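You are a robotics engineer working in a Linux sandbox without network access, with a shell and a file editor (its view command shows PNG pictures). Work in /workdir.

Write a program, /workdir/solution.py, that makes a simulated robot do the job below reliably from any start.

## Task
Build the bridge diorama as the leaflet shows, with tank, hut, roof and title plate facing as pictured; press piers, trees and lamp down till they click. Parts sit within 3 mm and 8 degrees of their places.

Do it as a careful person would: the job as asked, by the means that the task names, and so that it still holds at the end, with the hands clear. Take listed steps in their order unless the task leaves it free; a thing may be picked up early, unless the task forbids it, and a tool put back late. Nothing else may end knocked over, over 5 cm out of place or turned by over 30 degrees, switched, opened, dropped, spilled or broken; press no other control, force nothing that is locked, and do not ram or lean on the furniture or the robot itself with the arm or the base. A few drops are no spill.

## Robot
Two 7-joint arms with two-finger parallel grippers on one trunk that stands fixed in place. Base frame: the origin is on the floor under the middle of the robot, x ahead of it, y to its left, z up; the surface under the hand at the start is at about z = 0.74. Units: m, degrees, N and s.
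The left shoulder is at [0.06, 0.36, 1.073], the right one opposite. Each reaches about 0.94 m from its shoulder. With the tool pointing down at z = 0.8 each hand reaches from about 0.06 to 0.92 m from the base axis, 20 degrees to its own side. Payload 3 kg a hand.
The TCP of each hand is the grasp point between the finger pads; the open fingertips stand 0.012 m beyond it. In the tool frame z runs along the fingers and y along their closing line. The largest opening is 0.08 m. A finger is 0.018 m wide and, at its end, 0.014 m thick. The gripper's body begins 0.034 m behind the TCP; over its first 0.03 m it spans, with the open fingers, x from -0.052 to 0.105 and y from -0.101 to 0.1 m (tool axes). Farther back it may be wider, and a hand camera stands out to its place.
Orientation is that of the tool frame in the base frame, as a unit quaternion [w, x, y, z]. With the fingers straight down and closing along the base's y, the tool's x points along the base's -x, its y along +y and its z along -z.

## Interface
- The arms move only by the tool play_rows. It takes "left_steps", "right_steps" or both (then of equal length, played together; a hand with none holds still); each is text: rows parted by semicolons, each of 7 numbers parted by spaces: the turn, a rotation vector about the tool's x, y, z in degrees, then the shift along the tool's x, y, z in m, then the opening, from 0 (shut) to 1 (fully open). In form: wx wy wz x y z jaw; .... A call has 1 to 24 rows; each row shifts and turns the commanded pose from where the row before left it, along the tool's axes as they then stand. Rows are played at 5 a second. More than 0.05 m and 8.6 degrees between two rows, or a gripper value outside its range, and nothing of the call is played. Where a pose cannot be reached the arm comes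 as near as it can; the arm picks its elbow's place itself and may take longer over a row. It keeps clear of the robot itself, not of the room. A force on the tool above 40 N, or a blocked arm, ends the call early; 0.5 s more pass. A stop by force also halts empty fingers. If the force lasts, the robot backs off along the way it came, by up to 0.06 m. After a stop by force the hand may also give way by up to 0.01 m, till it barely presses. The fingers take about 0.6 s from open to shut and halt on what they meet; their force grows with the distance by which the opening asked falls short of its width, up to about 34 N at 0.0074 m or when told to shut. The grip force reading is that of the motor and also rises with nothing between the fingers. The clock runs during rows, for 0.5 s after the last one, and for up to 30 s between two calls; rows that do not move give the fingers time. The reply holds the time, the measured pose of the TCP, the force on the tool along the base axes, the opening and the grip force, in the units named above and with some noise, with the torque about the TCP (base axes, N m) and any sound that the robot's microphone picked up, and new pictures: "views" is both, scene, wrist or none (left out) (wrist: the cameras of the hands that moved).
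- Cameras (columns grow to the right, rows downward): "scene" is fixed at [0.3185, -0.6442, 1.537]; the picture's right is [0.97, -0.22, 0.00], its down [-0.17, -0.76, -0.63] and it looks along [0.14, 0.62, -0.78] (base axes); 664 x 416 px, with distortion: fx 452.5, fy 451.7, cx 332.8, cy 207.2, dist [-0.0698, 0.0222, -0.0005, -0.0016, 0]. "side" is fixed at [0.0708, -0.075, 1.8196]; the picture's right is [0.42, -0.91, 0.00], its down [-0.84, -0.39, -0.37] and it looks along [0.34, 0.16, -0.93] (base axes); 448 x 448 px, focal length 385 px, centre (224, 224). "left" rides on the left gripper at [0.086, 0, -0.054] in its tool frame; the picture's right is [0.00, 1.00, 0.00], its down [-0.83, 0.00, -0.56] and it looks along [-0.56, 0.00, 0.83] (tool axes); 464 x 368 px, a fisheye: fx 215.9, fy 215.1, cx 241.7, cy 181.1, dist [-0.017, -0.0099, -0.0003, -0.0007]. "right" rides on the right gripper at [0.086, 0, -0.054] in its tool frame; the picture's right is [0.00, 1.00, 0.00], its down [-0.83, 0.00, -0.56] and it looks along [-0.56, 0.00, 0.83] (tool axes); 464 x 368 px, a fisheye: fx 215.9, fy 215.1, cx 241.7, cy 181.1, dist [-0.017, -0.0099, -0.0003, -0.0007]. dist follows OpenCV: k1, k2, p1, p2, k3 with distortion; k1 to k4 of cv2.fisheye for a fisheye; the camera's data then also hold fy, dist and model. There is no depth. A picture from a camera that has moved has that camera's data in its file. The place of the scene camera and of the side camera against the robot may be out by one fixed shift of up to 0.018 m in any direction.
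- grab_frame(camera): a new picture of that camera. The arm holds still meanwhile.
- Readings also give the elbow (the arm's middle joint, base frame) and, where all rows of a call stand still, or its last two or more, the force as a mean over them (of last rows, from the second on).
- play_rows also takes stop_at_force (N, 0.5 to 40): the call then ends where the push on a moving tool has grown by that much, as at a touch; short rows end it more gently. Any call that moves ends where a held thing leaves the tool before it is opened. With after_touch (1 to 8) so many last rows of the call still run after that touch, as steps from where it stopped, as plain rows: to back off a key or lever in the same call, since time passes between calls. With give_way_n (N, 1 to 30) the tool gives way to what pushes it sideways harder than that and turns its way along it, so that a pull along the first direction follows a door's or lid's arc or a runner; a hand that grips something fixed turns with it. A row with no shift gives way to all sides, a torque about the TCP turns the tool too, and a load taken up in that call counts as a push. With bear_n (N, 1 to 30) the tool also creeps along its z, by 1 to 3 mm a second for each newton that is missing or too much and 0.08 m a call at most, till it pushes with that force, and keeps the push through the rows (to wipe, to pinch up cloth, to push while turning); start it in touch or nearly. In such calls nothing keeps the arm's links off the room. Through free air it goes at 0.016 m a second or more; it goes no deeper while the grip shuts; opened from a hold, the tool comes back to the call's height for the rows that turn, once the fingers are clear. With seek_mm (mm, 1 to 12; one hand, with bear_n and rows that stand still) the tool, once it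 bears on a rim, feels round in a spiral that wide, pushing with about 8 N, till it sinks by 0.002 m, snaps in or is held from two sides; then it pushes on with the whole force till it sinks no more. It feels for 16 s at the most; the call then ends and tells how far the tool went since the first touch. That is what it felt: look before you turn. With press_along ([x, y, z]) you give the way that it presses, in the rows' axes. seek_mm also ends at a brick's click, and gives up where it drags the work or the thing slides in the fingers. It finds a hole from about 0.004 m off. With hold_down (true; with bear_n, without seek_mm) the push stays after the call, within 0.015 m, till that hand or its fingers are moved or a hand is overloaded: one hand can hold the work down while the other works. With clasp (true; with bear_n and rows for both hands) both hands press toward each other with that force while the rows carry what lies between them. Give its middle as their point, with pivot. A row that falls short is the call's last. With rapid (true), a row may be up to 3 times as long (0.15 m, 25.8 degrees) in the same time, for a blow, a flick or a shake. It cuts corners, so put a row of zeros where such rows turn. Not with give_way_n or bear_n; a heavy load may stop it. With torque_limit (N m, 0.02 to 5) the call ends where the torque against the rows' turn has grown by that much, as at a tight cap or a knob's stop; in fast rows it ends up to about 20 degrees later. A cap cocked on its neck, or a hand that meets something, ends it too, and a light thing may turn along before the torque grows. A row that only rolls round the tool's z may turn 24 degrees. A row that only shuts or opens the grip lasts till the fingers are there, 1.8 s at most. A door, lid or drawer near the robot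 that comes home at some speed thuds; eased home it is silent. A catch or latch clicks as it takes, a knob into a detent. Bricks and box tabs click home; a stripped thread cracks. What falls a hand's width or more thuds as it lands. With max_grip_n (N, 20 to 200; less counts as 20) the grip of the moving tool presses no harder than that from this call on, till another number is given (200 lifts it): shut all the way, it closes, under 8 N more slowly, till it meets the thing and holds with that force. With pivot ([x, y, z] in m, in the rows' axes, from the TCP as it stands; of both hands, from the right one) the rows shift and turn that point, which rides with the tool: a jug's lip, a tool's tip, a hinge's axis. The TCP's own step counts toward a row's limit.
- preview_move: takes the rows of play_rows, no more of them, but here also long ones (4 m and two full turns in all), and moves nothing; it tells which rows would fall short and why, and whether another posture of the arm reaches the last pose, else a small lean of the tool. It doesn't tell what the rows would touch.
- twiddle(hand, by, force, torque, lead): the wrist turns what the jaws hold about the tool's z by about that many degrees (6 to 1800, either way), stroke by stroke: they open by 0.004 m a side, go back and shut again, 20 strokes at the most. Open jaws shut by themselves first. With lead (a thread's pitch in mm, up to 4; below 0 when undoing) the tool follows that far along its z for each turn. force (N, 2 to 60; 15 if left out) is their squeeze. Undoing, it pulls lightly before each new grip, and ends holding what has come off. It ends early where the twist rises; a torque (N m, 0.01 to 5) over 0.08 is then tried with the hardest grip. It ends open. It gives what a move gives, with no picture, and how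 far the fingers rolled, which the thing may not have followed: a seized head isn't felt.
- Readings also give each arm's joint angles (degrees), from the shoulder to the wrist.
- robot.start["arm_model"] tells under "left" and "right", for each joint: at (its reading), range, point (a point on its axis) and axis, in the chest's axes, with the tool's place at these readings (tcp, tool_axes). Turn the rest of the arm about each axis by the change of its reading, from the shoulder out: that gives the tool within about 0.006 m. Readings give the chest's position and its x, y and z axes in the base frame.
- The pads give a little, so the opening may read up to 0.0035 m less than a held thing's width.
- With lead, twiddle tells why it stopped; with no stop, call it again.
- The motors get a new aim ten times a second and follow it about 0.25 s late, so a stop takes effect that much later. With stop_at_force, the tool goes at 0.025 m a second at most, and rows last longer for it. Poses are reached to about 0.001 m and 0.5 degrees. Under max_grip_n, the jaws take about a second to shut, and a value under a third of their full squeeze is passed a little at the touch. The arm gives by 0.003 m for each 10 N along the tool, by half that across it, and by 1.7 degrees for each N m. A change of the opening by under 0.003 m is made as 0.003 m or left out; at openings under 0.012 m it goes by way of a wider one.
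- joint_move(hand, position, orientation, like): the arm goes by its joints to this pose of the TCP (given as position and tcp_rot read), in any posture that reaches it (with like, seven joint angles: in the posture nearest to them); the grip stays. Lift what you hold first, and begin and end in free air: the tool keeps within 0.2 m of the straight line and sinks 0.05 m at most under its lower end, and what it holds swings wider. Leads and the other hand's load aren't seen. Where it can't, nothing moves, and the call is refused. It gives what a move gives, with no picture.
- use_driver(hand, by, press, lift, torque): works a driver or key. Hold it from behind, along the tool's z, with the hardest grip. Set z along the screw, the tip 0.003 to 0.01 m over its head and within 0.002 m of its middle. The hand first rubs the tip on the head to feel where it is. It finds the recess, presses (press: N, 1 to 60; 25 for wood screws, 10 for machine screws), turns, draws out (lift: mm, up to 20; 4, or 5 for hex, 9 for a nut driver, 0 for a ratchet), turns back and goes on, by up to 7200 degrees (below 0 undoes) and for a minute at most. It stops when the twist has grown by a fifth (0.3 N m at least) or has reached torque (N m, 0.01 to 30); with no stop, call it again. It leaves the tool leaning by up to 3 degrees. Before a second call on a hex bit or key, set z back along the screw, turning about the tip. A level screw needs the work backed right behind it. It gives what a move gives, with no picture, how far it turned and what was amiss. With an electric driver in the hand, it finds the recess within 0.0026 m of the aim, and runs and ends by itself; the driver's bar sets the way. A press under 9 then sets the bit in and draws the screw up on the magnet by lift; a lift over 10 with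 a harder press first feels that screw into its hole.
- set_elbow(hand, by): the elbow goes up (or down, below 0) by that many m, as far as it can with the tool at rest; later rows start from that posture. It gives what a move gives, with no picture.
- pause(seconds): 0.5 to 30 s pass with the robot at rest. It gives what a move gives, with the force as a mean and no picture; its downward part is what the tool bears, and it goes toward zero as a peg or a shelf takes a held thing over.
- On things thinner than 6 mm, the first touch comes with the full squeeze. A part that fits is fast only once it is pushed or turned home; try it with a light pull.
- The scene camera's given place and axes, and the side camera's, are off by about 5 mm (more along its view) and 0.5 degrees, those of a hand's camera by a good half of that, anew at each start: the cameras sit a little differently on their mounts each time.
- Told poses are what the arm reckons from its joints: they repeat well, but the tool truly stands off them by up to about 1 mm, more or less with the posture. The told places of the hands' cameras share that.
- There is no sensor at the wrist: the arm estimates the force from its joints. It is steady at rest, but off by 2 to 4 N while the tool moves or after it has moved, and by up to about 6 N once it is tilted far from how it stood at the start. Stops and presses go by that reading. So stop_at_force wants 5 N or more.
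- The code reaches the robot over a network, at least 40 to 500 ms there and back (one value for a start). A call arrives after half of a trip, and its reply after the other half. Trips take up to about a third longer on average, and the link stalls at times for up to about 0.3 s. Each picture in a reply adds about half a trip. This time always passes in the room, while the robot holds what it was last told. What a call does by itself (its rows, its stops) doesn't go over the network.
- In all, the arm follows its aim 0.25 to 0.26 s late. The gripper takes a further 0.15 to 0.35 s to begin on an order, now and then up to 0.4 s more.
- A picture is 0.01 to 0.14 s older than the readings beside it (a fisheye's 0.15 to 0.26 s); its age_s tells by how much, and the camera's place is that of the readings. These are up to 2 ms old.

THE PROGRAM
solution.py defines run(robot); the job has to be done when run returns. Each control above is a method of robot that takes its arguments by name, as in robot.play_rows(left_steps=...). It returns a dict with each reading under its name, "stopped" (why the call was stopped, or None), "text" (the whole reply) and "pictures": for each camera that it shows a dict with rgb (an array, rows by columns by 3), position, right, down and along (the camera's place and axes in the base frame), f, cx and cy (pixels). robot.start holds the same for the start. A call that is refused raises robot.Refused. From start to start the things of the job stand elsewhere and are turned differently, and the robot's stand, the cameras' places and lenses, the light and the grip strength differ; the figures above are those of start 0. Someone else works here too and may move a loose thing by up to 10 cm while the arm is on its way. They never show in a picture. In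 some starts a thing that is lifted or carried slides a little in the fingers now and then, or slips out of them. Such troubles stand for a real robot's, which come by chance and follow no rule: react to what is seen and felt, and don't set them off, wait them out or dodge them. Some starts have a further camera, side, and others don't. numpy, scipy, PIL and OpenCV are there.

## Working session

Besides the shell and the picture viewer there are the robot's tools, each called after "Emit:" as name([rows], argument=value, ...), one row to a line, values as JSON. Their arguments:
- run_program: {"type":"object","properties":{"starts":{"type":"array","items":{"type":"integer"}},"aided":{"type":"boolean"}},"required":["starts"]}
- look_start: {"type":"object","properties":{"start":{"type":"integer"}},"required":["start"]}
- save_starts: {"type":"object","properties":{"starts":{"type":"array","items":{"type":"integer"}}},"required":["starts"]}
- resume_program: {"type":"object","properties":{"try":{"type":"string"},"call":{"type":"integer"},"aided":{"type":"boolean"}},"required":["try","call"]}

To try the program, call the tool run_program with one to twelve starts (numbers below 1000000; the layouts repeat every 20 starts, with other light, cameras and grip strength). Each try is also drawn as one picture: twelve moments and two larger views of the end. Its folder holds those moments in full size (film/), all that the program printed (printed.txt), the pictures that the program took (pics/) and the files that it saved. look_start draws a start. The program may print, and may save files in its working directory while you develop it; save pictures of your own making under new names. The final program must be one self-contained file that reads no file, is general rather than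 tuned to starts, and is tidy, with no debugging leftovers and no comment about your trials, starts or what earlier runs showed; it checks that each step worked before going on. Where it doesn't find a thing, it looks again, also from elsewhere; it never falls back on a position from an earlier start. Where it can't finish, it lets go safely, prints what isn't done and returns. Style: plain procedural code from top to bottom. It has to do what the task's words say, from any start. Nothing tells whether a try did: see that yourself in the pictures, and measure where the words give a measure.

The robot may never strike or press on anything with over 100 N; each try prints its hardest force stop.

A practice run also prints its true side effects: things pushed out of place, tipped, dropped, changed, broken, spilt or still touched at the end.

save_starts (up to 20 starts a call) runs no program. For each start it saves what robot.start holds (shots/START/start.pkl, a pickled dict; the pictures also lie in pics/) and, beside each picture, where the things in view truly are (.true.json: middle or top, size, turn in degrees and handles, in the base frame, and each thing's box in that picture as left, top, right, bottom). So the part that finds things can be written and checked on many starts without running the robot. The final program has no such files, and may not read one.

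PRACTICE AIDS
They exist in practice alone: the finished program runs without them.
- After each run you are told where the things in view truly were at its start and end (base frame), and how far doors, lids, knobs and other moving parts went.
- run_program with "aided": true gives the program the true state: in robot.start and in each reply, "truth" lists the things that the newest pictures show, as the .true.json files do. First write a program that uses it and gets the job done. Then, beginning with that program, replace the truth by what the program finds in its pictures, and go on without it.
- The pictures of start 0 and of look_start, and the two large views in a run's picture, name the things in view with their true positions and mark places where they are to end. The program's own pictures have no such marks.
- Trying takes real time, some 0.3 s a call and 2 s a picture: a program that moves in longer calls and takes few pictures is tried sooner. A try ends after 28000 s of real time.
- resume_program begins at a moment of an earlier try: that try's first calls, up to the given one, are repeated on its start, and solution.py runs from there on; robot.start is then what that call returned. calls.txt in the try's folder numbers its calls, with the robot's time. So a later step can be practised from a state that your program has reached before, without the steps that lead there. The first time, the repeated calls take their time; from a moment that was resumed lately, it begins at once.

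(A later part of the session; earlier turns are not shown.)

```bash
cd /workdir && cat src/34_find.py src/40_arm.py
```

```text
# ---------------------------------------------------------------- finding things

def level_grid(x0, x1, y0, y1, cell, height=TABLE):
    x, y = np.mgrid[x0:x1:cell, y0:y1:cell]
    return np.stack([x, y, np.full_like(x, height)], -1)


def square_grid(centre, half, cell):
    half = math.ceil(half / cell) * cell
    return level_grid(centre[0] - half, centre[0] + half + cell / 2, centre[1] - half,
                      centre[1] + half + cell / 2, cell, centre[2])


def covered(view, things, grid, only=None):
    """The cells of a level grid that things cover in a view; with only, their solids of these materials."""
    mask, eye = np.zeros(grid.shape[:2], np.uint8), camera(view)[:3, 3]
    cell = grid[1, 0, 0] - grid[0, 0, 0]
    for thing in things:
        for (material, _), corners in zip(SOLIDS[thing.kind], SHAPES[thing.kind].solids):
            if only is None or material.split()[0] in only:
                cells = (on_level(view, apply(thing.pose, corners) - eye, grid[0, 0, 2]) - grid[0, 0]) / cell
                cv2.fillConvexPoly(mask, cv2.convexHull((16 * cells[:, 1::-1]).astype(np.int32)), 1, shift=4)
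    return mask


def grown(mask, cells):
    return cv2.dilate(mask, cv2.getStructuringElement(cv2.MORPH_ELLIPSE, (2 * cells + 1,) * 2))


def evidence(view, materials, grid, known):
    """How much a grid's cells look like any of the materials, and which are seen past the known things."""
    pixels = project(view, grid)
    seen = usable(view, pixels) & (grown(covered(view, known + fingers(view), grid), 1) == 0)
    tone = tones(view, sample(view.rgb, pixels))
    like = np.max([likeness(tone, MATERIALS.index(name)) for name in materials], axis=0)
    if "table" not in materials:
        like = like * (1 - likeness(tone, 0))
    return (like * seen).astype(np.float32), seen


def overview(views, materials, grid, known):
    """The evidence of several views together; near views count most."""
    total, weights = 0, 1e-3
    for view in views:
        like, seen = evidence(view, materials, grid, known)
        weight = seen * np.linalg.norm(grid - camera(view)[:3, 3], axis=2) ** -4
        total, weights = total + like * weight, weights + weight
    return (total / weights).astype(np.float32), weights > 1e-2


def balance_white(views):
    """Takes the table's colour in each camera as its white."""
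    for hand in HANDS:
        grid = level_grid(0.42, 0.7, -0.55, 0.55, 0.01)
        pixels = [(view, project(view, grid)) for view in views if view.hand == hand]
        colours = np.concatenate([sample(view.rgb, at)[usable(view, at)] for view, at in pixels])
        arms[hand].white = np.median(colours[colours.sum(1) > np.median(colours.sum(1))], axis=0)
        for spread in (0.03, 0.015, 0.01):
            warmth, greenness, brightness = tones(pixels[0][0], colours)
            arms[hand].white = colours[(np.hypot(warmth, greenness) < spread) & (brightness > -0.45)].mean(0)


def measure_table(views):
    """Finds the table's front and back edges and its left end; walls stand behind and to the left."""
    grid = level_grid(0.1, 1.3, -0.75, 1.1, 0.005)
    bare = overview(views, ["table"], grid, [])[0]
    patches = ndimage.label(ndimage.binary_opening(bare > 0.6, iterations=3))[0]
    top = patches == np.bincount(patches[patches > 0]).argmax()
    world.front, world.back = grid[top.sum(1) > 15, 0, 0][[0, -1]]
    world.right, world.left = grid[0, top.sum(0) > 15, 1][[0, -1]]


def resting(kind, attitude, x, y):
    """The pose of a thing that lies on the table in this attitude, with its middle over x, y."""
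    shape = SHAPES[kind]
    middle = apply(attitude, shape.middle)
    return frame((x - middle[0], y - middle[1], TABLE - apply(attitude, shape.vertices)[:, 2].min())) @ attitude


def middle_of(thing):
    return apply(thing.pose, SHAPES[thing.kind].middle)


def clearest(views, point, known, count=3):
    """The nearest views that show a point."""
    def shows(view):
        pixel = project(view, np.array([point]))
        return (usable(view, pixel)[0] and trace(view, pixel, known + fingers(view))[0][0]
                > np.linalg.norm(point - camera(view)[:3, 3]) - 0.02)
    return sorted(filter(shows, views), key=lambda view: np.linalg.norm(camera(view)[:3, 3] - point))[:count]


def match_outline(kind, rests, views, centre, reach, known):
    """Scores and poses at which a kind's outline matches the pictures near a point, best first."""
    radius, materials = SHAPES[kind].radius, LOOKS[kind].split()
    cell, half = max(1.5 * MM, radius / 45), 1.25 * radius + 10 * MM
    patch, whole = square_grid(centre, half, cell), square_grid(centre, half + reach, cell)
    pictures = [evidence(view, materials, whole, known)[0] for view in views]
    found = []
    for rest in rests:
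        scan = []
        for yaw in range(0, 360, 6 if radius > 0.06 else 10):
            thing, total = Record(kind=kind, pose=resting(kind, turn("z", yaw) @ rest, *centre[:2])), 0
            for view, picture in zip(views, pictures):
                inside = covered(view, [thing], patch, materials)
                ring = grown(inside, 4) - grown(inside, 1)
                stencil = inside / (inside.sum() + 1) - ring / (ring.sum() + 1)
                total = total + cv2.matchTemplate(picture, stencil.astype(np.float32), cv2.TM_CCORR) / len(views)
            step = whole[np.unravel_index(total.argmax(), total.shape)] - patch[0, 0]
            scan.append((total.max(), frame(step) @ thing.pose))
        scores = np.array([score for score, _ in scan])
        found += [scan[i] for i in np.flatnonzero(scores == ndimage.maximum_filter1d(scores, 7, mode="wrap"))[:6]]
    return sorted(found, key=lambda entry: -entry[0])


def agreement(thing, views):
    """How well the pixels on and round a thing show the materials that they should, from 0 to 1."""
    shape = SHAPES[thing.kind]
    points = apply(thing.pose, shape.skin[::len(shape.skin) // 700 + 1])
    likes, materials = [], []
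    for view in views:
        pixels = project(view, points) + np.random.default_rng(0).normal(0, 3, (len(points), 2))
        _, material, _, index = trace(view, pixels, scene_for(view, thing))
        like = likeness(tones(view, sample(view.rgb, pixels[None])[0]), material)
        own = usable(view, pixels) & (index <= 0)
        likes, materials = np.r_[likes, like[own]], np.r_[materials, material[own]]
    weights = (np.bincount(materials.astype(int), minlength=1) + 10.0)[materials.astype(int)] ** -0.7
    return (likes * weights).sum() / max(weights.sum(), 2)


def rank(thing, poses, views):
    """Quality and pose of each guess at a thing's pose after fitting it to the views, best first."""
    ranked = []
    for pose in poses:
        guess = Record(name=thing.name, kind=thing.kind, pose=pose)
        ranked.append((math.sqrt(refine(guess, views) * agreement(guess, views)), guess.pose))
    return sorted(ranked, key=lambda entry: -entry[0])


def search(thing, views, around=None, reach=0.15, odd=False):
    """The ranked guesses at a thing's pose, on the whole table or within reach of a point."""
    kind, known = thing.kind, [other_thing for other_thing in world.things if other_thing is not thing]
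    rests = USUAL_RESTS.get(kind, [UPRIGHT]) + odd * ODD_RESTS.get(kind, [])
    size, cell = min(SHAPES[kind].radius, 0.1), 3 * MM
    grid = level_grid(world.front, world.back, world.right, world.left, cell, TABLE + min(size / 3, 0.03))
    like = overview(views, ["paper"] if kind == "leaflet" else LOOKS[kind].split(), grid, known)[0]
    bare, seen = overview(views, ["table"], grid, known)
    crowd = cv2.GaussianBlur(seen * (1 - bare), (0, 0), size / cell) * (kind not in FIXTURES)
    blobs = cv2.GaussianBlur(like, (0, 0), size / cell / 3) / (crowd + 0.05)
    if around is not None:
        blobs[np.linalg.norm((grid - around)[..., :2], axis=2) > reach] = 0
    matches = []
    for _ in range(8):
        centre = grid[np.unravel_index(blobs.argmax(), blobs.shape)]
        near = clearest(views, centre, known)
        if near and blobs.max() > 0.4:
            leeway = 0.15 if kind == "leaflet" else 0.7 * size
            for _ in range(1 + (kind in FIXTURES)):
                found = match_outline(kind, rests, near, centre, leeway, known)
                centre = np.r_[middle_of(Record(kind=kind, pose=found[0][1]))[:2], centre[2]]
                leeway = 0.03
            matches.append((found, near))
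        blobs[np.linalg.norm(grid - grid[np.unravel_index(blobs.argmax(), blobs.shape)], axis=2) < size] = 0
    best = max([found[0][0] for found, _ in matches], default=0)
    ranked = [entry for found, near in matches for entry in
              rank(thing, [pose for score, pose in found if score > max(0.7 * best, 0.2)], near)]
    return sorted(ranked, key=lambda entry: -entry[0])


def in_sight(thing, view):
    """The share of a thing that a view would show."""
    skin = SHAPES[thing.kind].skin
    pixels = project(view, apply(thing.pose, skin[::len(skin) // 80 + 1]))
    return np.mean(usable(view, pixels) & (trace(view, pixels, scene_for(view, thing))[3] <= 0))


def settle_facing(thing, views):
    """Gives a thing that of its look-alike poses which the pixels favour; tells whether they do so clearly."""
    poses = [thing.pose @ change for change in [UPRIGHT] + LOOKALIKES.get(thing.kind, [])]
    lowest = [apply(pose, SHAPES[thing.kind].vertices)[:, 2].min() for pose in poses]
    guesses = [Record(name=thing.name, kind=thing.kind, pose=frame((0, 0, lowest[0] - low)) @ pose)
               for pose, low in zip(poses, lowest)]
    if len(guesses) == 2:
        for guess in guesses:
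            refine(guess, views)
    scores = np.zeros(len(guesses))
    for view in views:
        corners = np.concatenate([project(view, apply(guess.pose, SHAPES[thing.kind].vertices)) for guess in guesses])
        (left, top), (right, bottom) = corners.min(0), corners.max(0)
        pixels = np.mgrid[left:right:1.5, top:bottom:1.5].reshape(2, -1).T
        tone = tones(view, sample(view.rgb, pixels[None])[0])
        scores += [likeness(tone, trace(view, pixels, scene_for(view, guess))[1]) @ usable(view, pixels)
                   for guess in guesses]
    thing.pose = guesses[scores.argmax()].pose
    return (scores > scores.max() - 35).sum() == 1


def map_clutter(views):
    """Points on whatever else stands on the table, carved out of the space through which bare table shows."""
    cell, layers = 0.01, 15
    grid = level_grid(world.front + 0.02, world.back + 0.05, -0.8, world.left - 0.02, cell)
    carved, strange = np.zeros((*grid.shape[:2], layers), bool), np.zeros(grid.shape[:2])
    for view in views:
        bare, seen = evidence(view, ["table"], grid, world.things)
        strange += seen * (1 - 2 * bare)
        patches = ndimage.label(ndimage.binary_opening(bare > 0.6, np.ones((3, 3))))[0]
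        bare = ((patches > 0) & (np.bincount(patches.ravel())[patches] > 60)).astype(np.float32)
        eye = camera(view)[:3, 3]
        for layer in range(layers):
            beyond = on_level(view, grid + (0, 0, layer * cell) - eye) - grid[0, 0]
            carved[..., layer] |= sample(bare, beyond[..., 1::-1] / cell) > 0.6
    footprint = ndimage.binary_opening((strange > 1.2) & ~carved[..., 0], np.ones((2, 2)))
    footprint = footprint | ndimage.binary_closing(footprint, iterations=3)
    solid = ndimage.binary_dilation(footprint[..., None] & (np.cumsum(carved, axis=2) == 0))
    world.clutter = np.argwhere(solid & ~ndimage.binary_erosion(solid)) * cell + grid[0, 0]

# ---------------------------------------------------------------- arm kinematics and clearance

POSTURE_WEIGHTS = np.array([0.3, 0.1, 1.0, 0.0, 0.5, 0.0, 0.0])
STRETCHED_ELBOW = math.radians(30)
PARKED = np.array([-0.3, -0.55, 0, 2.3, 0, 1.0, 0])
HAND_BALLS = np.array([(0, 0, -260, 60), (0, 0, -200, 60), (0, 0, -140, 60), (0, 0, -78, 56),
                       (0, 68, -72, 48), (0, -68, -72, 48), (0, -70, -140, 35),
                       (93, 0, -66, 24)]) * MM


def forward(hand, q):
    """Tool poses, joint places and joint axes for a batch of postures."""
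    arm = arms[hand]
    R, t = np.tile(np.eye(3), (len(q), 1, 1)), np.zeros((len(q), 3))
    joints, axes = np.zeros((2, len(q), 7, 3))
    for i in range(7):
        joints[:, i], axes[:, i] = R @ arm.points[i] + t, R @ arm.axes[i]
        K = np.cross(np.eye(3), arm.axes[i])
        angle = (q[:, i] - arm.zero[i])[:, None, None]
        R = R @ (np.eye(3) + np.sin(angle) * K + (1 - np.cos(angle)) * (K @ K))
        t = joints[:, i] - R @ arm.points[i]
    T = np.tile(np.eye(4), (len(q), 1, 1))
    T[:, :3, :3], T[:, :3, 3] = R, t
    return T @ arm.tool, joints, axes


def strain(hand, q):
    """How awkward postures are, and the slope of that."""
    low, high = arms[hand].limits
    near = np.maximum(0, q - high + 0.4) - np.maximum(0, low + 0.4 - q)
    return (POSTURE_WEIGHTS * q * q + 12 * near * near).sum(-1), 2 * POSTURE_WEIGHTS * q + 24 * near


def inverse(hand, targets, q, rounds=25, ease=0.0):
    """Postures near q that reach the targets, and their strain (infinite where none does)."""
    low, high = arms[hand].limits
    for k in range(rounds):
        T, joints, axes = forward(hand, q)
        error = np.c_[targets[:, :3, 3] - T[:, :3, 3], 0.3 * rotvec(targets[:, :3, :3] @ T[:, :3, :3].swapaxes(1, 2))]
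        Jt = np.concatenate([np.cross(axes, T[:, None, :3, 3] - joints), 0.3 * axes], 2)
        J = Jt.swapaxes(1, 2)
        relief = np.clip(-ease * strain(hand, q)[1], -0.1, 0.1)[..., None] * (k < rounds - 6)
        step = relief + Jt @ np.linalg.solve(J @ Jt + 2e-4 * np.eye(6), error[..., None] - J @ relief)
        q = q + step[..., 0] * 0.4 / np.maximum(0.4, np.abs(step).max(1))
        if ease and k < rounds / 3:
            middle = (low[6] + high[6]) / 2
            q[:, 6] = middle + (q[:, 6] - middle + math.pi) % (2 * math.pi) - math.pi
            q[:, :6] = np.clip(q[:, :6], low[:6] + 0.06, high[:6] - 0.06)
        else:
            q = np.clip(q, low + 0.06, high - 0.06)
    return q, np.where(np.linalg.norm(error, axis=1) < MM, strain(hand, q)[0], np.inf)


def postures(hand, targets):
    """The easiest posture for each target pose, and its strain."""
    targets = np.repeat(np.array(targets), 3, axis=0)
    offset = targets[:, :3, 3] - arms[hand].points[0]
    seeds = np.tile([[0, 0.3, 0, 2.2, roll, 0.7, 0] for roll in (-1, 0, 1)], (len(targets) // 3, 1))
    seeds[:, 0] = -SIDE[hand] * np.arctan2(offset[:, 1], offset[:, 0])
    q, cost = inverse(hand, targets, seeds, rounds=50, ease=0.08)
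    best = cost.reshape(-1, 3).argmin(1) + np.arange(0, len(cost), 3)
    return q[best], cost[best]


def arm_balls(hand, q):
    """Centres and radii of balls round the arm: four up to the elbow, five more, then the hand's."""
    T, joints, axes = forward(hand, q)
    shoulder, bend, elbow, wrist = joints[:, [0, 2, 3, 4]].transpose(1, 0, 2)
    links = [shoulder - (0, 0, 0.27), shoulder - (0, 0, 0.14), shoulder, (shoulder + bend) / 2, elbow,
             (2 * elbow + wrist) / 3, (elbow + 2 * wrist) / 3, wrist + 0.05 * axes[:, 5],
             wrist - 0.05 * axes[:, 5]]
    riding = HAND_BALLS[:, :3] @ T[:, :3, :3].swapaxes(1, 2) + T[:, None, :3, 3]
    return (np.concatenate([np.stack(links, 1), riding], 1),
            np.r_[0.11, 0.1, 0.11, 0.09, 0.11, 0.1, 0.1, 0.075, 0.075, HAND_BALLS[:, 3]], T)


def other(hand):
    return HANDS[hand == "left"]


def obstacles(without=None):
    """Points on all that stands on the table."""
    return np.concatenate([world.clutter] + [apply(thing.pose, SHAPES[thing.kind].skin) for thing in
                                             world.things if thing is not without and not thing.hand])


def arm_clearance(hand, q, tree, in_transit=False):
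    """Least room round an arm, the other being parked, per posture; in transit also round hand and load."""
    centres, radii, T = arm_balls(hand, q)
    own = np.linalg.norm(centres[:, 9:, None] - centres[:, None, :4], axis=3) - radii[9:, None] - radii[:4]
    if in_transit:
        reach = arms[hand].jaw * 0.04 + 0.011
        extra = [(0, reach, -0.006, 0.024), (0, -reach, -0.006, 0.024)]
        load = arms[hand].load
        if load:
            skin = SHAPES[load.kind].skin
            extra += [(*p, 0.006) for p in apply(inv(load.held), skin[::len(skin) // 40])]
        extra = np.array(extra)
        centres = np.concatenate([centres, extra[:, :3] @ T[:, :3, :3].swapaxes(1, 2) + T[:, None, :3, 3]], 1)
        radii = np.r_[radii, extra[:, 3]]
    span = slice(4, None if in_transit else 12)
    room = np.minimum(tree.query(centres[:, span], distance_upper_bound=0.2)[0], centres[:, span, 2] - TABLE)
    walls = (np.array([world.back, world.left]) + 0.01 - centres[:, span, :2]).min(2)
    room = np.minimum(room, walls) - radii[span]
    theirs, their_radii, _ = arm_balls(other(hand), PARKED[None])
    between = np.linalg.norm(centres[:, 4:, None] - theirs, axis=3) - radii[4:, None] - their_radii
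    return np.minimum.reduce([room.min(1), between.min((1, 2)) - 0.01, own.min((1, 2)) + 0.02])


# ---------------------------------------------------------------- moving

def tool_pose(hand):
    w, x, y, z = world.reading[hand + "_tcp_rot"]
    return frame(world.reading[hand + "_position"], Rotation.from_quat([x, y, z, w]).as_matrix())


def take_reading(reply):
    world.reading = reply
    for hand in HANDS:
        arms[hand].q = np.radians(reply[hand + "_joint angles"])


def play(hand, rows, **options):
    """Plays rows and follows the commanded pose; returns why the arm stopped early, if it did."""
    arm = arms[hand]
    for i in range(0, len(rows), 24):
        text = ";".join(" ".join(f"{v:.6f}" for v in (*np.degrees(row[3:]), *row[:3], arm.jaw))
                        for row in rows[i:i + 24])
        take_reading(world.robot.play_rows(**{hand + "_steps": text}, **options))
        world.heard += str(world.reading.get("heard", ""))
        for row in rows[i:i + 24]:
            arm.aim = arm.aim @ twist(row)
        if world.reading["stopped"] or "bear_n" in options:
            arm.aim = tool_pose(hand)
            return world.reading["stopped"]
    return None


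def glide(hand, *targets, step=0.03, rest=1, **options):
    """Moves the tool along straight lines through the targets."""
    rows, at = [], arms[hand].aim
    for target in targets:
        way, spin = target[:3, 3] - at[:3, 3], rotvec(inv(at) @ target)
        count = int(max(np.linalg.norm(way) / step, np.linalg.norm(spin) / 0.13)) + 1
        for _ in range(count):
            rows.append(np.r_[at[:3, :3].T @ way, spin] / count)
            at = at @ twist(rows[-1])
    return play(hand, rows + [np.zeros(6)] * rest, **options)


def set_jaws(hand, millimetres):
    arms[hand].jaw = min(1.0, millimetres / 80)
    play(hand, [np.zeros(6)])


def swing(hand, q, target):
    """One move by the joints; a move that the robot refuses is tried in two halves."""
    arm = arms[hand]
    x, y, z, w = Rotation.from_matrix(target[:3, :3]).as_quat().tolist()
    try:
        take_reading(world.robot.joint_move(hand=hand, position=target[:3, 3].tolist(),
                                            orientation=[w, x, y, z], like=np.degrees(q).tolist()))
    except world.robot.Refused as refusal:
        if np.abs(q - arm.q).max() < 0.4:
            raise Trouble(f"the {hand} arm refuses a move: {refusal}")
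        half = (q + arm.q) / 2
        swing(hand, half, forward(hand, half[None])[0][0])
        return swing(hand, q, target)
    world.heard += str(world.reading.get("heard", ""))
    arm.aim = target
    if world.reading["stopped"] or apart(tool_pose(hand), target)[0] > 5:
        arm.aim = tool_pose(hand)
        raise Trouble(f"the {hand} arm was stopped on its way")


def route(hand, goal):
    """Postures that lead the arm to the goal posture with room to spare, or None."""
    start, tree = arms[hand].q, cKDTree(obstacles())
    low, high = arms[hand].limits

    def raised(q, height):
        lifted, cost = inverse(hand, shift(0, 0, height) @ forward(hand, q[None])[0], q[None])
        leaned = q - np.array([0, 1, 0, 0.3, 0, -0.7, 0]) * height / 450
        return lifted[0] if np.isfinite(cost[0]) else np.clip(leaned, low + 0.06, high - 0.06)

    def free(i, j):
        count = int(np.abs(stops[j] - stops[i]).max() / 0.06) + 3
        growth = np.linspace(0, 0.004 * count, count)
        wanted = np.minimum(0.03, np.minimum(room[i] + growth, room[j] + growth[::-1])) - 0.003
        return (arm_clearance(hand, np.linspace(stops[i], stops[j], count), tree, True) > wanted).all()

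    stops = np.array([start, goal])
    room = np.minimum(0.03, arm_clearance(hand, stops, tree, True))
    room -= 0.3 * np.abs(room) + 0.002
    if free(0, 1):
        return [goal]
    stops = np.array([start, goal] + [raised(q, height) for height in (50, 110, 200, 320)
                                      for q in (start, goal, (start + goal) / 2)])
    stops = np.r_[stops, np.clip(stops[8:] + np.random.default_rng(0).normal(0, 0.4, (6, 6, 7)),
                                 low + 0.1, high - 0.1).reshape(-1, 7)]
    room = np.r_[room, [0.03] * (len(stops) - 2)]
    legs = 0.6 + np.linalg.norm((stops[:, None] - stops) * (1, 1, 1, 1, 0.6, 0.6, 0.3), axis=2)
    cramped = 2 + np.flatnonzero(arm_clearance(hand, stops[2:], tree, True) < 0.03)
    legs[cramped] = legs[:, cramped] = legs[0, 1] = legs[1, 0] = np.inf
    proven = set()
    while True:
        lengths, toward_goal = dijkstra(legs, indices=1, return_predecessors=True)
        if np.isinf(lengths[0]):
            return None
        way = [0]
        while way[-1] != 1:
            way.append(toward_goal[way[-1]])
        for i, j in zip(way, way[1:]):
            if (i, j) not in proven and not free(i, j):
                legs[i, j] = legs[j, i] = np.inf
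                break
            proven.add((i, j))
        else:
            return list(stops[way[1:]])


def follow_route(hand, q, target):
    way = route(hand, q)
    if way is None:
        raise Trouble(f"the {hand} arm has no free way")
    for via in way[:-1]:
        swing(hand, via, forward(hand, via[None])[0][0])
    swing(hand, q, target)


def park(hand):
    """Folds an arm up on its own side, out of the other's way."""
    if not arms[hand].parked:
        q = np.r_[PARKED[:6], arms[hand].q[6].clip(-2.5, 1.0)]
        follow_route(hand, q, forward(hand, q[None])[0][0])
        arms[hand].parked = True


def travel(hand, q, target):
    """Takes the tool to a pose in free air, in the posture q."""
    park(other(hand))
    arms[hand].parked = False
    follow_route(hand, q, target)


def set_up(robot):
    start = robot.start
    world.robot, world.heard, world.things = robot, "", []
    for hand in HANDS:
        model, chest = start["arm_model"][hand], np.array(start["chest position"])
        axes = Rotation.from_matrix(np.array(model["tool_axes"]).T).as_matrix()
        arms[hand] = Record(zero=np.radians(model["at"]), limits=np.radians(model["range"]).T,
                            points=model["point"] + chest, axes=unit(model["axis"]),
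                            tool=frame(model["tcp"] + chest, axes), jaw=1.0, load=None, parked=False)
        arms[hand].limits[0, 3] = STRETCHED_ELBOW
    take_reading(start)
    for hand in HANDS:
        arm, picture = arms[hand], start["pictures"][hand]
        arm.aim = tool_pose(hand)
        arm.mount = arm.told_mount = inv(arm.aim) @ told_camera(picture)
```

```bash
cd /workdir && cat src/45_look.py
```

```text
# ---------------------------------------------------------------- looking

SWEEP_HEIGHT = 1.06
SWEEP = [(0.42, 0.42, 30), (0.7, 0.42, 10), (0.7, 0.1, 10), (0.42, 0.1, 30)]
SEEN_FROM_AFAR = 0.28
SEEN_FROM_NEAR = 0.38


def snapshot(hand):
    play(hand, [np.zeros(6)])
    view = make_view(hand, world.robot.grab_frame(camera=hand)["pictures"][hand])
    load = arms[hand].load
    if load:
        load.pose = view.tool @ inv(load.held)
    return view


def look_from(hands, poses):
    """A picture from the easiest of these tool poses, or None if none can be reached."""
    tree, choices = cKDTree(obstacles()), []
    for hand in hands if poses else []:
        q, cost = postures(hand, poses)
        cost = cost + 0.5 * np.abs(q - arms[hand].q).max(1) + 1.5 * arms[hand].parked
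        free = np.isfinite(cost) & (arm_clearance(hand, q, tree, True) > 0.015)
        choices += [(cost[i], hand, q[i], poses[i]) for i in np.flatnonzero(free)]
    for _, hand, q, pose in sorted(choices, key=lambda choice: choice[0])[:4]:
        if route(hand, q):
            travel(hand, q, pose)
            return snapshot(hand)
    return None


def look_at(point, bearings, slants, distance, hands=HANDS):
    """A picture of a point from one of these bearings and slants, past the leaflet."""
    poses = []
    for bearing, slant, tilt in product(bearings, slants, (26, 40)):
        axes = turn("z", bearing + 180) @ turn("y", tilt - slant) @ DOWN
        toward_eye = apply(turn("z", bearing) @ turn("y", slant), (0, 0, 1))
        line = apply(inv(world.leaflet.pose), point + np.outer(np.linspace(0, distance, 12), toward_eye))
        if outside(SHAPES["leaflet"], line).min() > 0.01:
            poses.append(frame(point + distance * toward_eye - apply(axes, arms["left"].mount[:3, 3])) @ axes)
    return look_from(hands, poses)


def sweep(offset=0):
    """Pictures of the whole table from above, by both hands."""
    views = [look_from([hand], [frame((x - offset, (y + offset) * SIDE[hand], SWEEP_HEIGHT + extra))
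                                @ turn("y", pitch) @ DOWN for extra in (0, 0.05)])
             for hand in HANDS for x, y, pitch in SWEEP]
    return [view for view in views if view]


def find(kind, views, *where):
    """Adds a thing of this kind to the known ones if the views show one that is not known yet."""
    thing = Record(kind=kind, name=len(world.things), hand=None, seat=None, lost=False, clicked=False,
                   sure=kind not in LOOKALIKES)
    ranked = search(thing, views, *where)
    if ranked and ranked[0][0] > SEEN_FROM_AFAR:
        thing.pose = ranked[0][1]
        world.things.append(thing)
        return thing
    return None


def survey():
    """Finds the table, the base, the leaflet and the parts, and calibrates the cameras on the base."""
    world.back, world.left, world.base, world.leaflet = 1.3, 0.64, None, None
    world.clutter = level_grid(0.55, 1.3, -0.8, 0.8, 0.02, SWEEP_HEIGHT - 0.055).reshape(-1, 3)
    for hand in HANDS:
        glide(hand, frame((0, 0, max(0, SWEEP_HEIGHT - arms[hand].aim[2, 3]))) @ arms[hand].aim)
    views, offsets = [], [0, -0.1, 0.08]
    while offsets and not world.leaflet:
        views += sweep(offsets.pop(0))
        balance_white(views)
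        measure_table(views)
        world.base = world.base or find("base", views)
        world.leaflet = world.base and find("leaflet", views, middle_of(world.base), 0.55)
    if not world.leaflet:
        raise Trouble("the base and its leaflet are not to be seen")
    map_clutter(views)
    near = [look_at(middle_of(world.base), (bearing - 20, bearing, bearing + 20), (15, 26, 35), 0.25, [hand])
            for hand in HANDS[::-1] for bearing in (60, 150, 210, 300)]
    near = [view for view in near if view]
    calibrate(world.base, near)
    views += near
    missing = sorted((kind for kind, *_ in STEPS), key=list(LOOKS).index)
    while True:
        missing = [kind for kind in missing if not find(kind, views)]
        if not missing or not offsets:
            break
        views += sweep(offsets.pop(0))
    map_clutter(views)


def follow_base(view):
    """Fits the base afresh, as the arm sees it from here; what sits on it goes along."""
    base, before = world.base, world.base.pose
    if refine(base, [view]) < 0.2:
        ranked = search(base, [view], middle_of(base))
        base.pose = ranked[0][1] if ranked and ranked[0][0] > SEEN_FROM_AFAR else before
    for part in world.things:
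        if part.seat is not None:
            part.pose = base.pose @ part.seat
    if np.max(apart(before, base.pose)) > 8:
        raise Trouble("the base has been moved")


def spot_again(part, views, odd=False):
    """Finds a part on the table at or near its last place; tells whether the views show it."""
    def moved(pose):
        return min(max(apart(variant, part.pose)) for variant in variants(part.kind, pose)) > 10

    found = rank(part, [part.pose], views) + search(part, views, middle_of(part), 0.16, odd)[:3]
    quality, pose = max(found, key=lambda entry: entry[0] - 0.05 * moved(entry[1]))
    if quality > SEEN_FROM_NEAR:
        part.pose, part.sure = pose, part.kind not in LOOKALIKES or (part.sure and not moved(pose))
    return quality > SEEN_FROM_NEAR


def check_neighbours(part, view):
    """Follows the loose parts near by that are no longer where they were."""
    for thing in world.things:
        if (thing is not part and thing.kind not in FIXTURES and thing.seat is None and not thing.lost
                and np.linalg.norm(middle_of(thing) - view.tool[:3, 3]) < 0.22
                and in_sight(thing, view) > 0.8 and agreement(thing, [view]) < 0.4):
            spot_again(thing, [view])


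def look_round(part, views, slants, distance):
    """Adds a picture of a part from a side that the views have not had yet."""
    taken = [unit((camera(view)[:3, 3] - middle_of(part))[:2]) for view in views]
    bearings = [bearing for bearing in range(0, 360, 20)
                if all(side @ turn("z", bearing)[:2, 0] < 0.6 for side in taken)]
    view = look_at(middle_of(part), bearings, slants, distance)
    views += [view] if view else []
    return view


def make_sure(part, views):
    """Looks at a part from more sides until it is clear which way it faces."""
    while not part.sure and not settle_facing(part, views) and len(views) < 4:
        if not look_round(part, views, (50, 60), 0.16):
            break
    part.sure = True


def hunt(part):
    """Looks for a part that is not where it was: from all sides, then over the whole table."""
    views = []
    while len(views) < 3 and look_round(part, views, (20, 30), 0.26):
        if len(views) > 1 and spot_again(part, views, odd=True):
            part.lost = False
            return make_sure(part, views)
    ranked = search(part, sweep(), odd=True)
    if not ranked or ranked[0][0] < SEEN_FROM_AFAR:
        raise Trouble(f"a {part.kind} is not to be seen")
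    part.pose, part.lost, part.sure = ranked[0][1], False, part.kind not in LOOKALIKES
```

```bash
cd /workdir && cat src/50_plan.py
```

```text
# ---------------------------------------------------------------- planning

HOVER, STRAIGHT = 70, 30
LEAST_ROOM = 0.8 * MM
WAY = np.array([0, 8, 18, STRAIGHT, 40, 55, HOVER])
HAND = make_shape([("robot", corners) for corners in (
    prism("y", -102, 102, [(x * s, z) for s in BOTH for x, z in ((20, -34), (32, -50), (32, -105))]),
    box(-54, 0, -20, 20, -90, -42),
    prism("y", -14, 14, [(75, -60), (93, -47), (111, -73), (94, -85)]),
    prism("y", -14, 14, [(25, -85), (80, -66), (94, -85), (25, -105)]))], 50)
FINGER = make_shape([("robot", prism("x", -9, 9, [(0, 12), (14, 12), (16, -6), (0, -6)])),
                     ("robot", prism("x", -11, 11, [(5, -6), (16, -6), (25, -22), (25, -36), (5, -36)]))], 50)
LEANS = (0, -15, 15, -30, 30)
WIDE_LEANS = (0, -22, 22, -42, 42)
ACROSS = turn("z", 90)
LYING = turn("y", -90)


def grips(tips, width, opening, way=UPRIGHT, leans=LEANS, final=True, cost=0):
    """Grasps that reach down to the points (mm) with the fingertips, leaning about the closing line."""
    found = []
    for tip, lean, flip in product(tips, leans, (0, 180)):
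        height = 12 * math.cos(math.radians(lean)) + 9 * abs(math.sin(math.radians(lean)))
        found.append(Record(pose=shift(*tip) @ way @ shift(z=height) @ turn("y", lean) @ turn("z", flip) @ DOWN,
                            width=width, opening=opening, final=final, cost=cost + final * (lean / 27) ** 2))
    return found


def tilted_grips(tips, width, opening, lean):
    """Grasps in which a lying part can be stood up."""
    return grips(tips, width, opening, leans=[-lean], final=False)


def spare_grips(tips, width, opening, way=UPRIGHT, leans=WIDE_LEANS, cost=1):
    """Grasps that only serve to get a part out of an awkward place."""
    return grips(tips, width, opening, way, leans, final=False, cost=cost)


GRASPS = {
    "pier": grips([(0, 0, 9)], 20, 32, ACROSS) + tilted_grips([(-6.9, -36.3, 19.3), (-6.9, 36.3, 19.3)], 15, 30, 60)
    + spare_grips([(6, 0, 10)], 20, 34, LYING @ ACROSS)
    + spare_grips([(2, -36, 13), (2, 36, 13)], 26, 38, LYING @ ACROSS),
    "deck": grips([(0, 0, 2)], 56, 68) + spare_grips([(-45, 0, 2), (45, 0, 2)], 56, 68),
    "tank": grips([(-15, 0, 6)], 50, 62) + spare_grips([(-45, 0, 9), (12, 0, 9)], 50, 62)
    + spare_grips([(-15, 0, 21)], 36, 50),
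    "truss": grips([(-28, 0, 28.2), (28, 0, 28.2)], 5, 16) + spare_grips([(-44, 0, 26), (0, 0, 26), (44, 0, 26)], 5, 16),
    "plate": grips([(0, 0, 6)], 76, 80, ACROSS) + spare_grips([(-20, 0, 2), (0, 0, 2), (20, 0, 2)], 14, 26),
    "hut": grips([(0, 0, 14)], 36, 48) + grips([(0, 0, 14)], 36, 48, ACROSS)
    + spare_grips([(0, 0, 20)], 36, 48) + spare_grips([(0, 0, 20)], 36, 48, ACROSS)
    + [grasp for skew in (30, 60, 120, 150) for grasp in spare_grips([(0, 0, 20)], 49, 62, turn("z", skew), cost=3)],
    "roof": grips([(0, 0, 4)], 42, 54, ACROSS) + spare_grips([(0, 0, 9)], 42, 52, ACROSS)
    + spare_grips([(0, 0, 3)], 44, 54),
    "tree": grips([(0, 0, 42)], 26, 44) + tilted_grips([(-4, 0, 36.4)], 26, 44, 50)
    + tilted_grips([(-4, 0, 36.4)], 26, 44, 60) + spare_grips([(-7, 0, 1.5)], 3, 13, LYING @ ACROSS, [0])
    + [grasp for roll in (-15, 0, 15) for grasp in spare_grips([(3.5, 0, 44)], 26, 36, turn("z", roll) @ LYING)],
    "lamp": grips([(0, 0, 32)], 4, 32) + tilted_grips([(-9, 0, 29.2)], 4, 32, 47) + tilted_grips([(-9, 0, 27)], 4, 32, 60)
    + spare_grips([(5.5, 0, 36)], 4, 16, LYING) + spare_grips([(5, 0, 33.5)], 67, 79, LYING @ ACROSS, [0])
    + [grasp for roll in (-12, 12) for grasp in spare_grips([(2.5, 0, 13)], 14, 24, turn("z", roll) @ LYING, [0])],
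}


def variants(kind, pose):
    """The poses that are the same as this one for a part of this kind."""
    count = SYMMETRY.get(kind, 1)
    return [pose @ turn("z", 360 * i / count) for i in range(count)]


def table_room(tool, grasp):
    tips = np.array(box(-9, 9, -grasp.opening / 2 - 14, grasp.opening / 2 + 14, 0, 12)) * MM
    return min(apply(tool, tips)[:, 2].min() + 3 * MM, apply(tool, HAND.vertices)[:, 2].min()) - TABLE


def hand_room(tool, grasp, points, offsets):
    """Room round the hand at a grasp, shifted by each of the offsets; the fingers need less than the body."""
    local = apply(inv(tool), points[np.linalg.norm(points - apply(tool, (0.02, 0, -0.05)), axis=1) < 0.2])
    local = (local - (offsets @ tool[:3, :3])[:, None]).reshape(-1, 3)
    body = outside(HAND, local[local[:, 2] < -0.02]).min(initial=0.02)
    local = local[(local[:, 2] < 0.03) & (np.abs(local[:, 0]) < 0.03)]
    local[:, 1] = np.abs(local[:, 1])
    local[:, 1] -= np.clip(local[:, 1] - 0.007, grasp.width * MM / 2, grasp.opening * MM / 2)
    return min(body - 1.5 * MM, outside(FINGER, local).min(initial=0.02))


def visits(part, poses, holds, swerve=0):
    """The ways to bring a hand with a grasp to a part in one of these poses, best first.

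    The empty hand comes and goes along its fingers, the laden hand upright. With a swerve (mm) the outer
    part of both ways bends away from the shoulder."""
    points = obstacles(part)
    tree, found = cKDTree(points), []
    for hand in HANDS:
        tries = [(pose, grasp) for holder, grasp in holds if holder == hand for pose in poses
                 if table_room(pose @ grasp.pose, grasp) > 4 * MM]
        if not tries:
            continue
        tools = np.array([pose @ grasp.pose for pose, grasp in tries])
        outward = unit((tools[:, :3, 3] - arms[hand].points[0]) * (1, 1, 0))
        bend = outward[:, None] * (np.maximum(0, WAY - STRAIGHT) * swerve / (HOVER - STRAIGHT))[:, None]
        behind, above = (bend - tools[:, None, :3, 2] * WAY[:, None]) * MM, (bend + np.outer(WAY, (0, 0, 1))) * MM
        q, cost = postures(hand, tools)
        arm_room, hovers = arm_clearance(hand, q, tree), []
        for offsets in (behind, above):
            hover = tools.copy()
            hover[:, :3, 3] += offsets[:, -1]
            q_hover, cost_hover = inverse(hand, hover, q, 14, 0.03)
            cost, arm_room = np.maximum(cost, cost_hover), np.minimum(arm_room, arm_clearance(hand, q_hover, tree))
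            hovers.append(list(zip(q_hover, hover)))
        for i in np.flatnonzero(np.isfinite(cost) & (arm_room > 0.01)):
            pose, grasp = tries[i]
            room = hand_room(tools[i], grasp, points, np.r_[behind[i], above[i]])
            if swerve:
                carried = apply(pose, SHAPES[part.kind].skin[::3]) + above[i, WAY > STRAIGHT, None]
                room = min(room, tree.query(carried, distance_upper_bound=0.02)[0].min() - 3 * MM)
            if room > LEAST_ROOM:
                crowding = 3 * math.exp(-room / 0.0025) + max(0, 1 - arm_room[i] / 0.04)
                found.append(Record(hand=hand, grasp=grasp, pose=pose, behind=hovers[0][i], above=hovers[1][i],
                                    cost=cost[i] + crowding + swerve / 50))
    return sorted(found, key=lambda visit: visit.cost + visit.grasp.cost)


def pairs(firsts, seconds):
    """Cost and visits of the moves that begin with one of the first visits and end with one of the second."""
    return sorted(((first.cost + second.cost + first.grasp.cost, first, second) for first in firsts for second in seconds
                   if first.hand == second.hand and first.grasp is second.grasp), key=lambda move: move[0])


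def best_holds(found, count=4):
    """Hands and grasps of each hand's best visits."""
    return [(hand, grasp) for hand in HANDS for grasp in
            list({id(visit.grasp): visit.grasp for visit in found if visit.hand == hand}.values())[:count]]


def free_spots(part, hands):
    """Free places on the table to put a part down, those first that suit these hands."""
    radius = SHAPES[part.kind].radius
    spots = level_grid(world.front + radius + 0.025, world.back - 0.2, -0.5, world.left - 0.15, 0.015).reshape(-1, 3)
    room = cKDTree(obstacles(part)[:, :2]).query(spots[:, :2])[0] - radius
    cost = 0.3 * np.linalg.norm(spots - middle_of(part), axis=1) - 3 * np.minimum(room, 0.08)
    for hand in hands:
        cost += 6 * (np.linalg.norm((spots - arms[hand].points[0])[:, :2], axis=1) - 0.5) ** 2
    cost[room < 0.015] = np.inf
    while np.isfinite(cost.min()):
        spot = spots[cost.argmin()]
        cost[np.linalg.norm(spots - spot, axis=1) < 0.06] = np.inf
        yield spot


def relay(part, attitude, picks, next_holds, further_cost):
    """The best move to a free place, in this attitude, from which one of the next holds can be taken."""
    best = (np.inf, None, None)
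    if not picks or not next_holds:
        return best
    for tried, spot in enumerate(free_spots(part, [picks[0].hand, next_holds[0][0]])):
        if tried >= (3 if best[1] else 25):
            break
        lays = [resting(part.kind, turn("z", yaw) @ attitude, *spot[:2]) for yaw in range(0, 360, 30)]
        onward = visits(part, lays, next_holds)
        for cost, pick_up, put in pairs(picks, visits(part, lays, best_holds(picks))):
            alike = variants(part.kind, put.pose)
            cost += min([visit.cost + further_cost(visit) for visit in onward
                         if np.abs(alike - visit.pose).max((1, 2)).min() < 1e-4], default=np.inf)
            best = min(best, (cost, pick_up, put), key=lambda move: move[0])
    return best


def stands_up(grasp):
    """Whether a part can be stood upright on the table in this grasp."""
    return table_room(on_table(0, 0) @ grasp.pose, grasp) > 4 * MM


def plan_move(part, goal):
    """The two visits of a part's next move, and whether it ends at the goal or on the table on the way."""
    holds = list(product(HANDS, GRASPS[part.kind]))
    poses = variants(part.kind, part.pose)
    if part.hand:
        picks = [Record(hand=part.hand, grasp=part.grasp, cost=0)]
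        holds.append((part.hand, part.grasp))
    else:
        picks = visits(part, poses, holds) or visits(part, poses, holds, swerve=50)
    finals = visits(part, variants(part.kind, goal), [(hand, grasp) for hand, grasp in holds if grasp.final])
    direct = min(pairs(picks, finals), key=lambda move: move[0], default=(np.inf, None, None))
    if direct[0] < 4:
        return *direct[1:], True
    detour = relay(part, UPRIGHT, [visit for visit in picks if stands_up(visit.grasp)], best_holds(finals),
                   lambda visit: pairs([visit], finals)[0][0] - visit.cost)
    if direct[0] < detour[0] + 2:
        return *direct[1:], True
    if not detour[1]:
        detour = relay(part, frame(axes=(part.rested if part.hand else part.pose)[:3, :3]), picks,
                       [(hand, grasp) for hand, grasp in holds if stands_up(grasp)], lambda visit: 0)
    if not detour[1]:
        raise Trouble(f"no hand can bring the {part.kind} to its place")
    return *detour[1:], False
```

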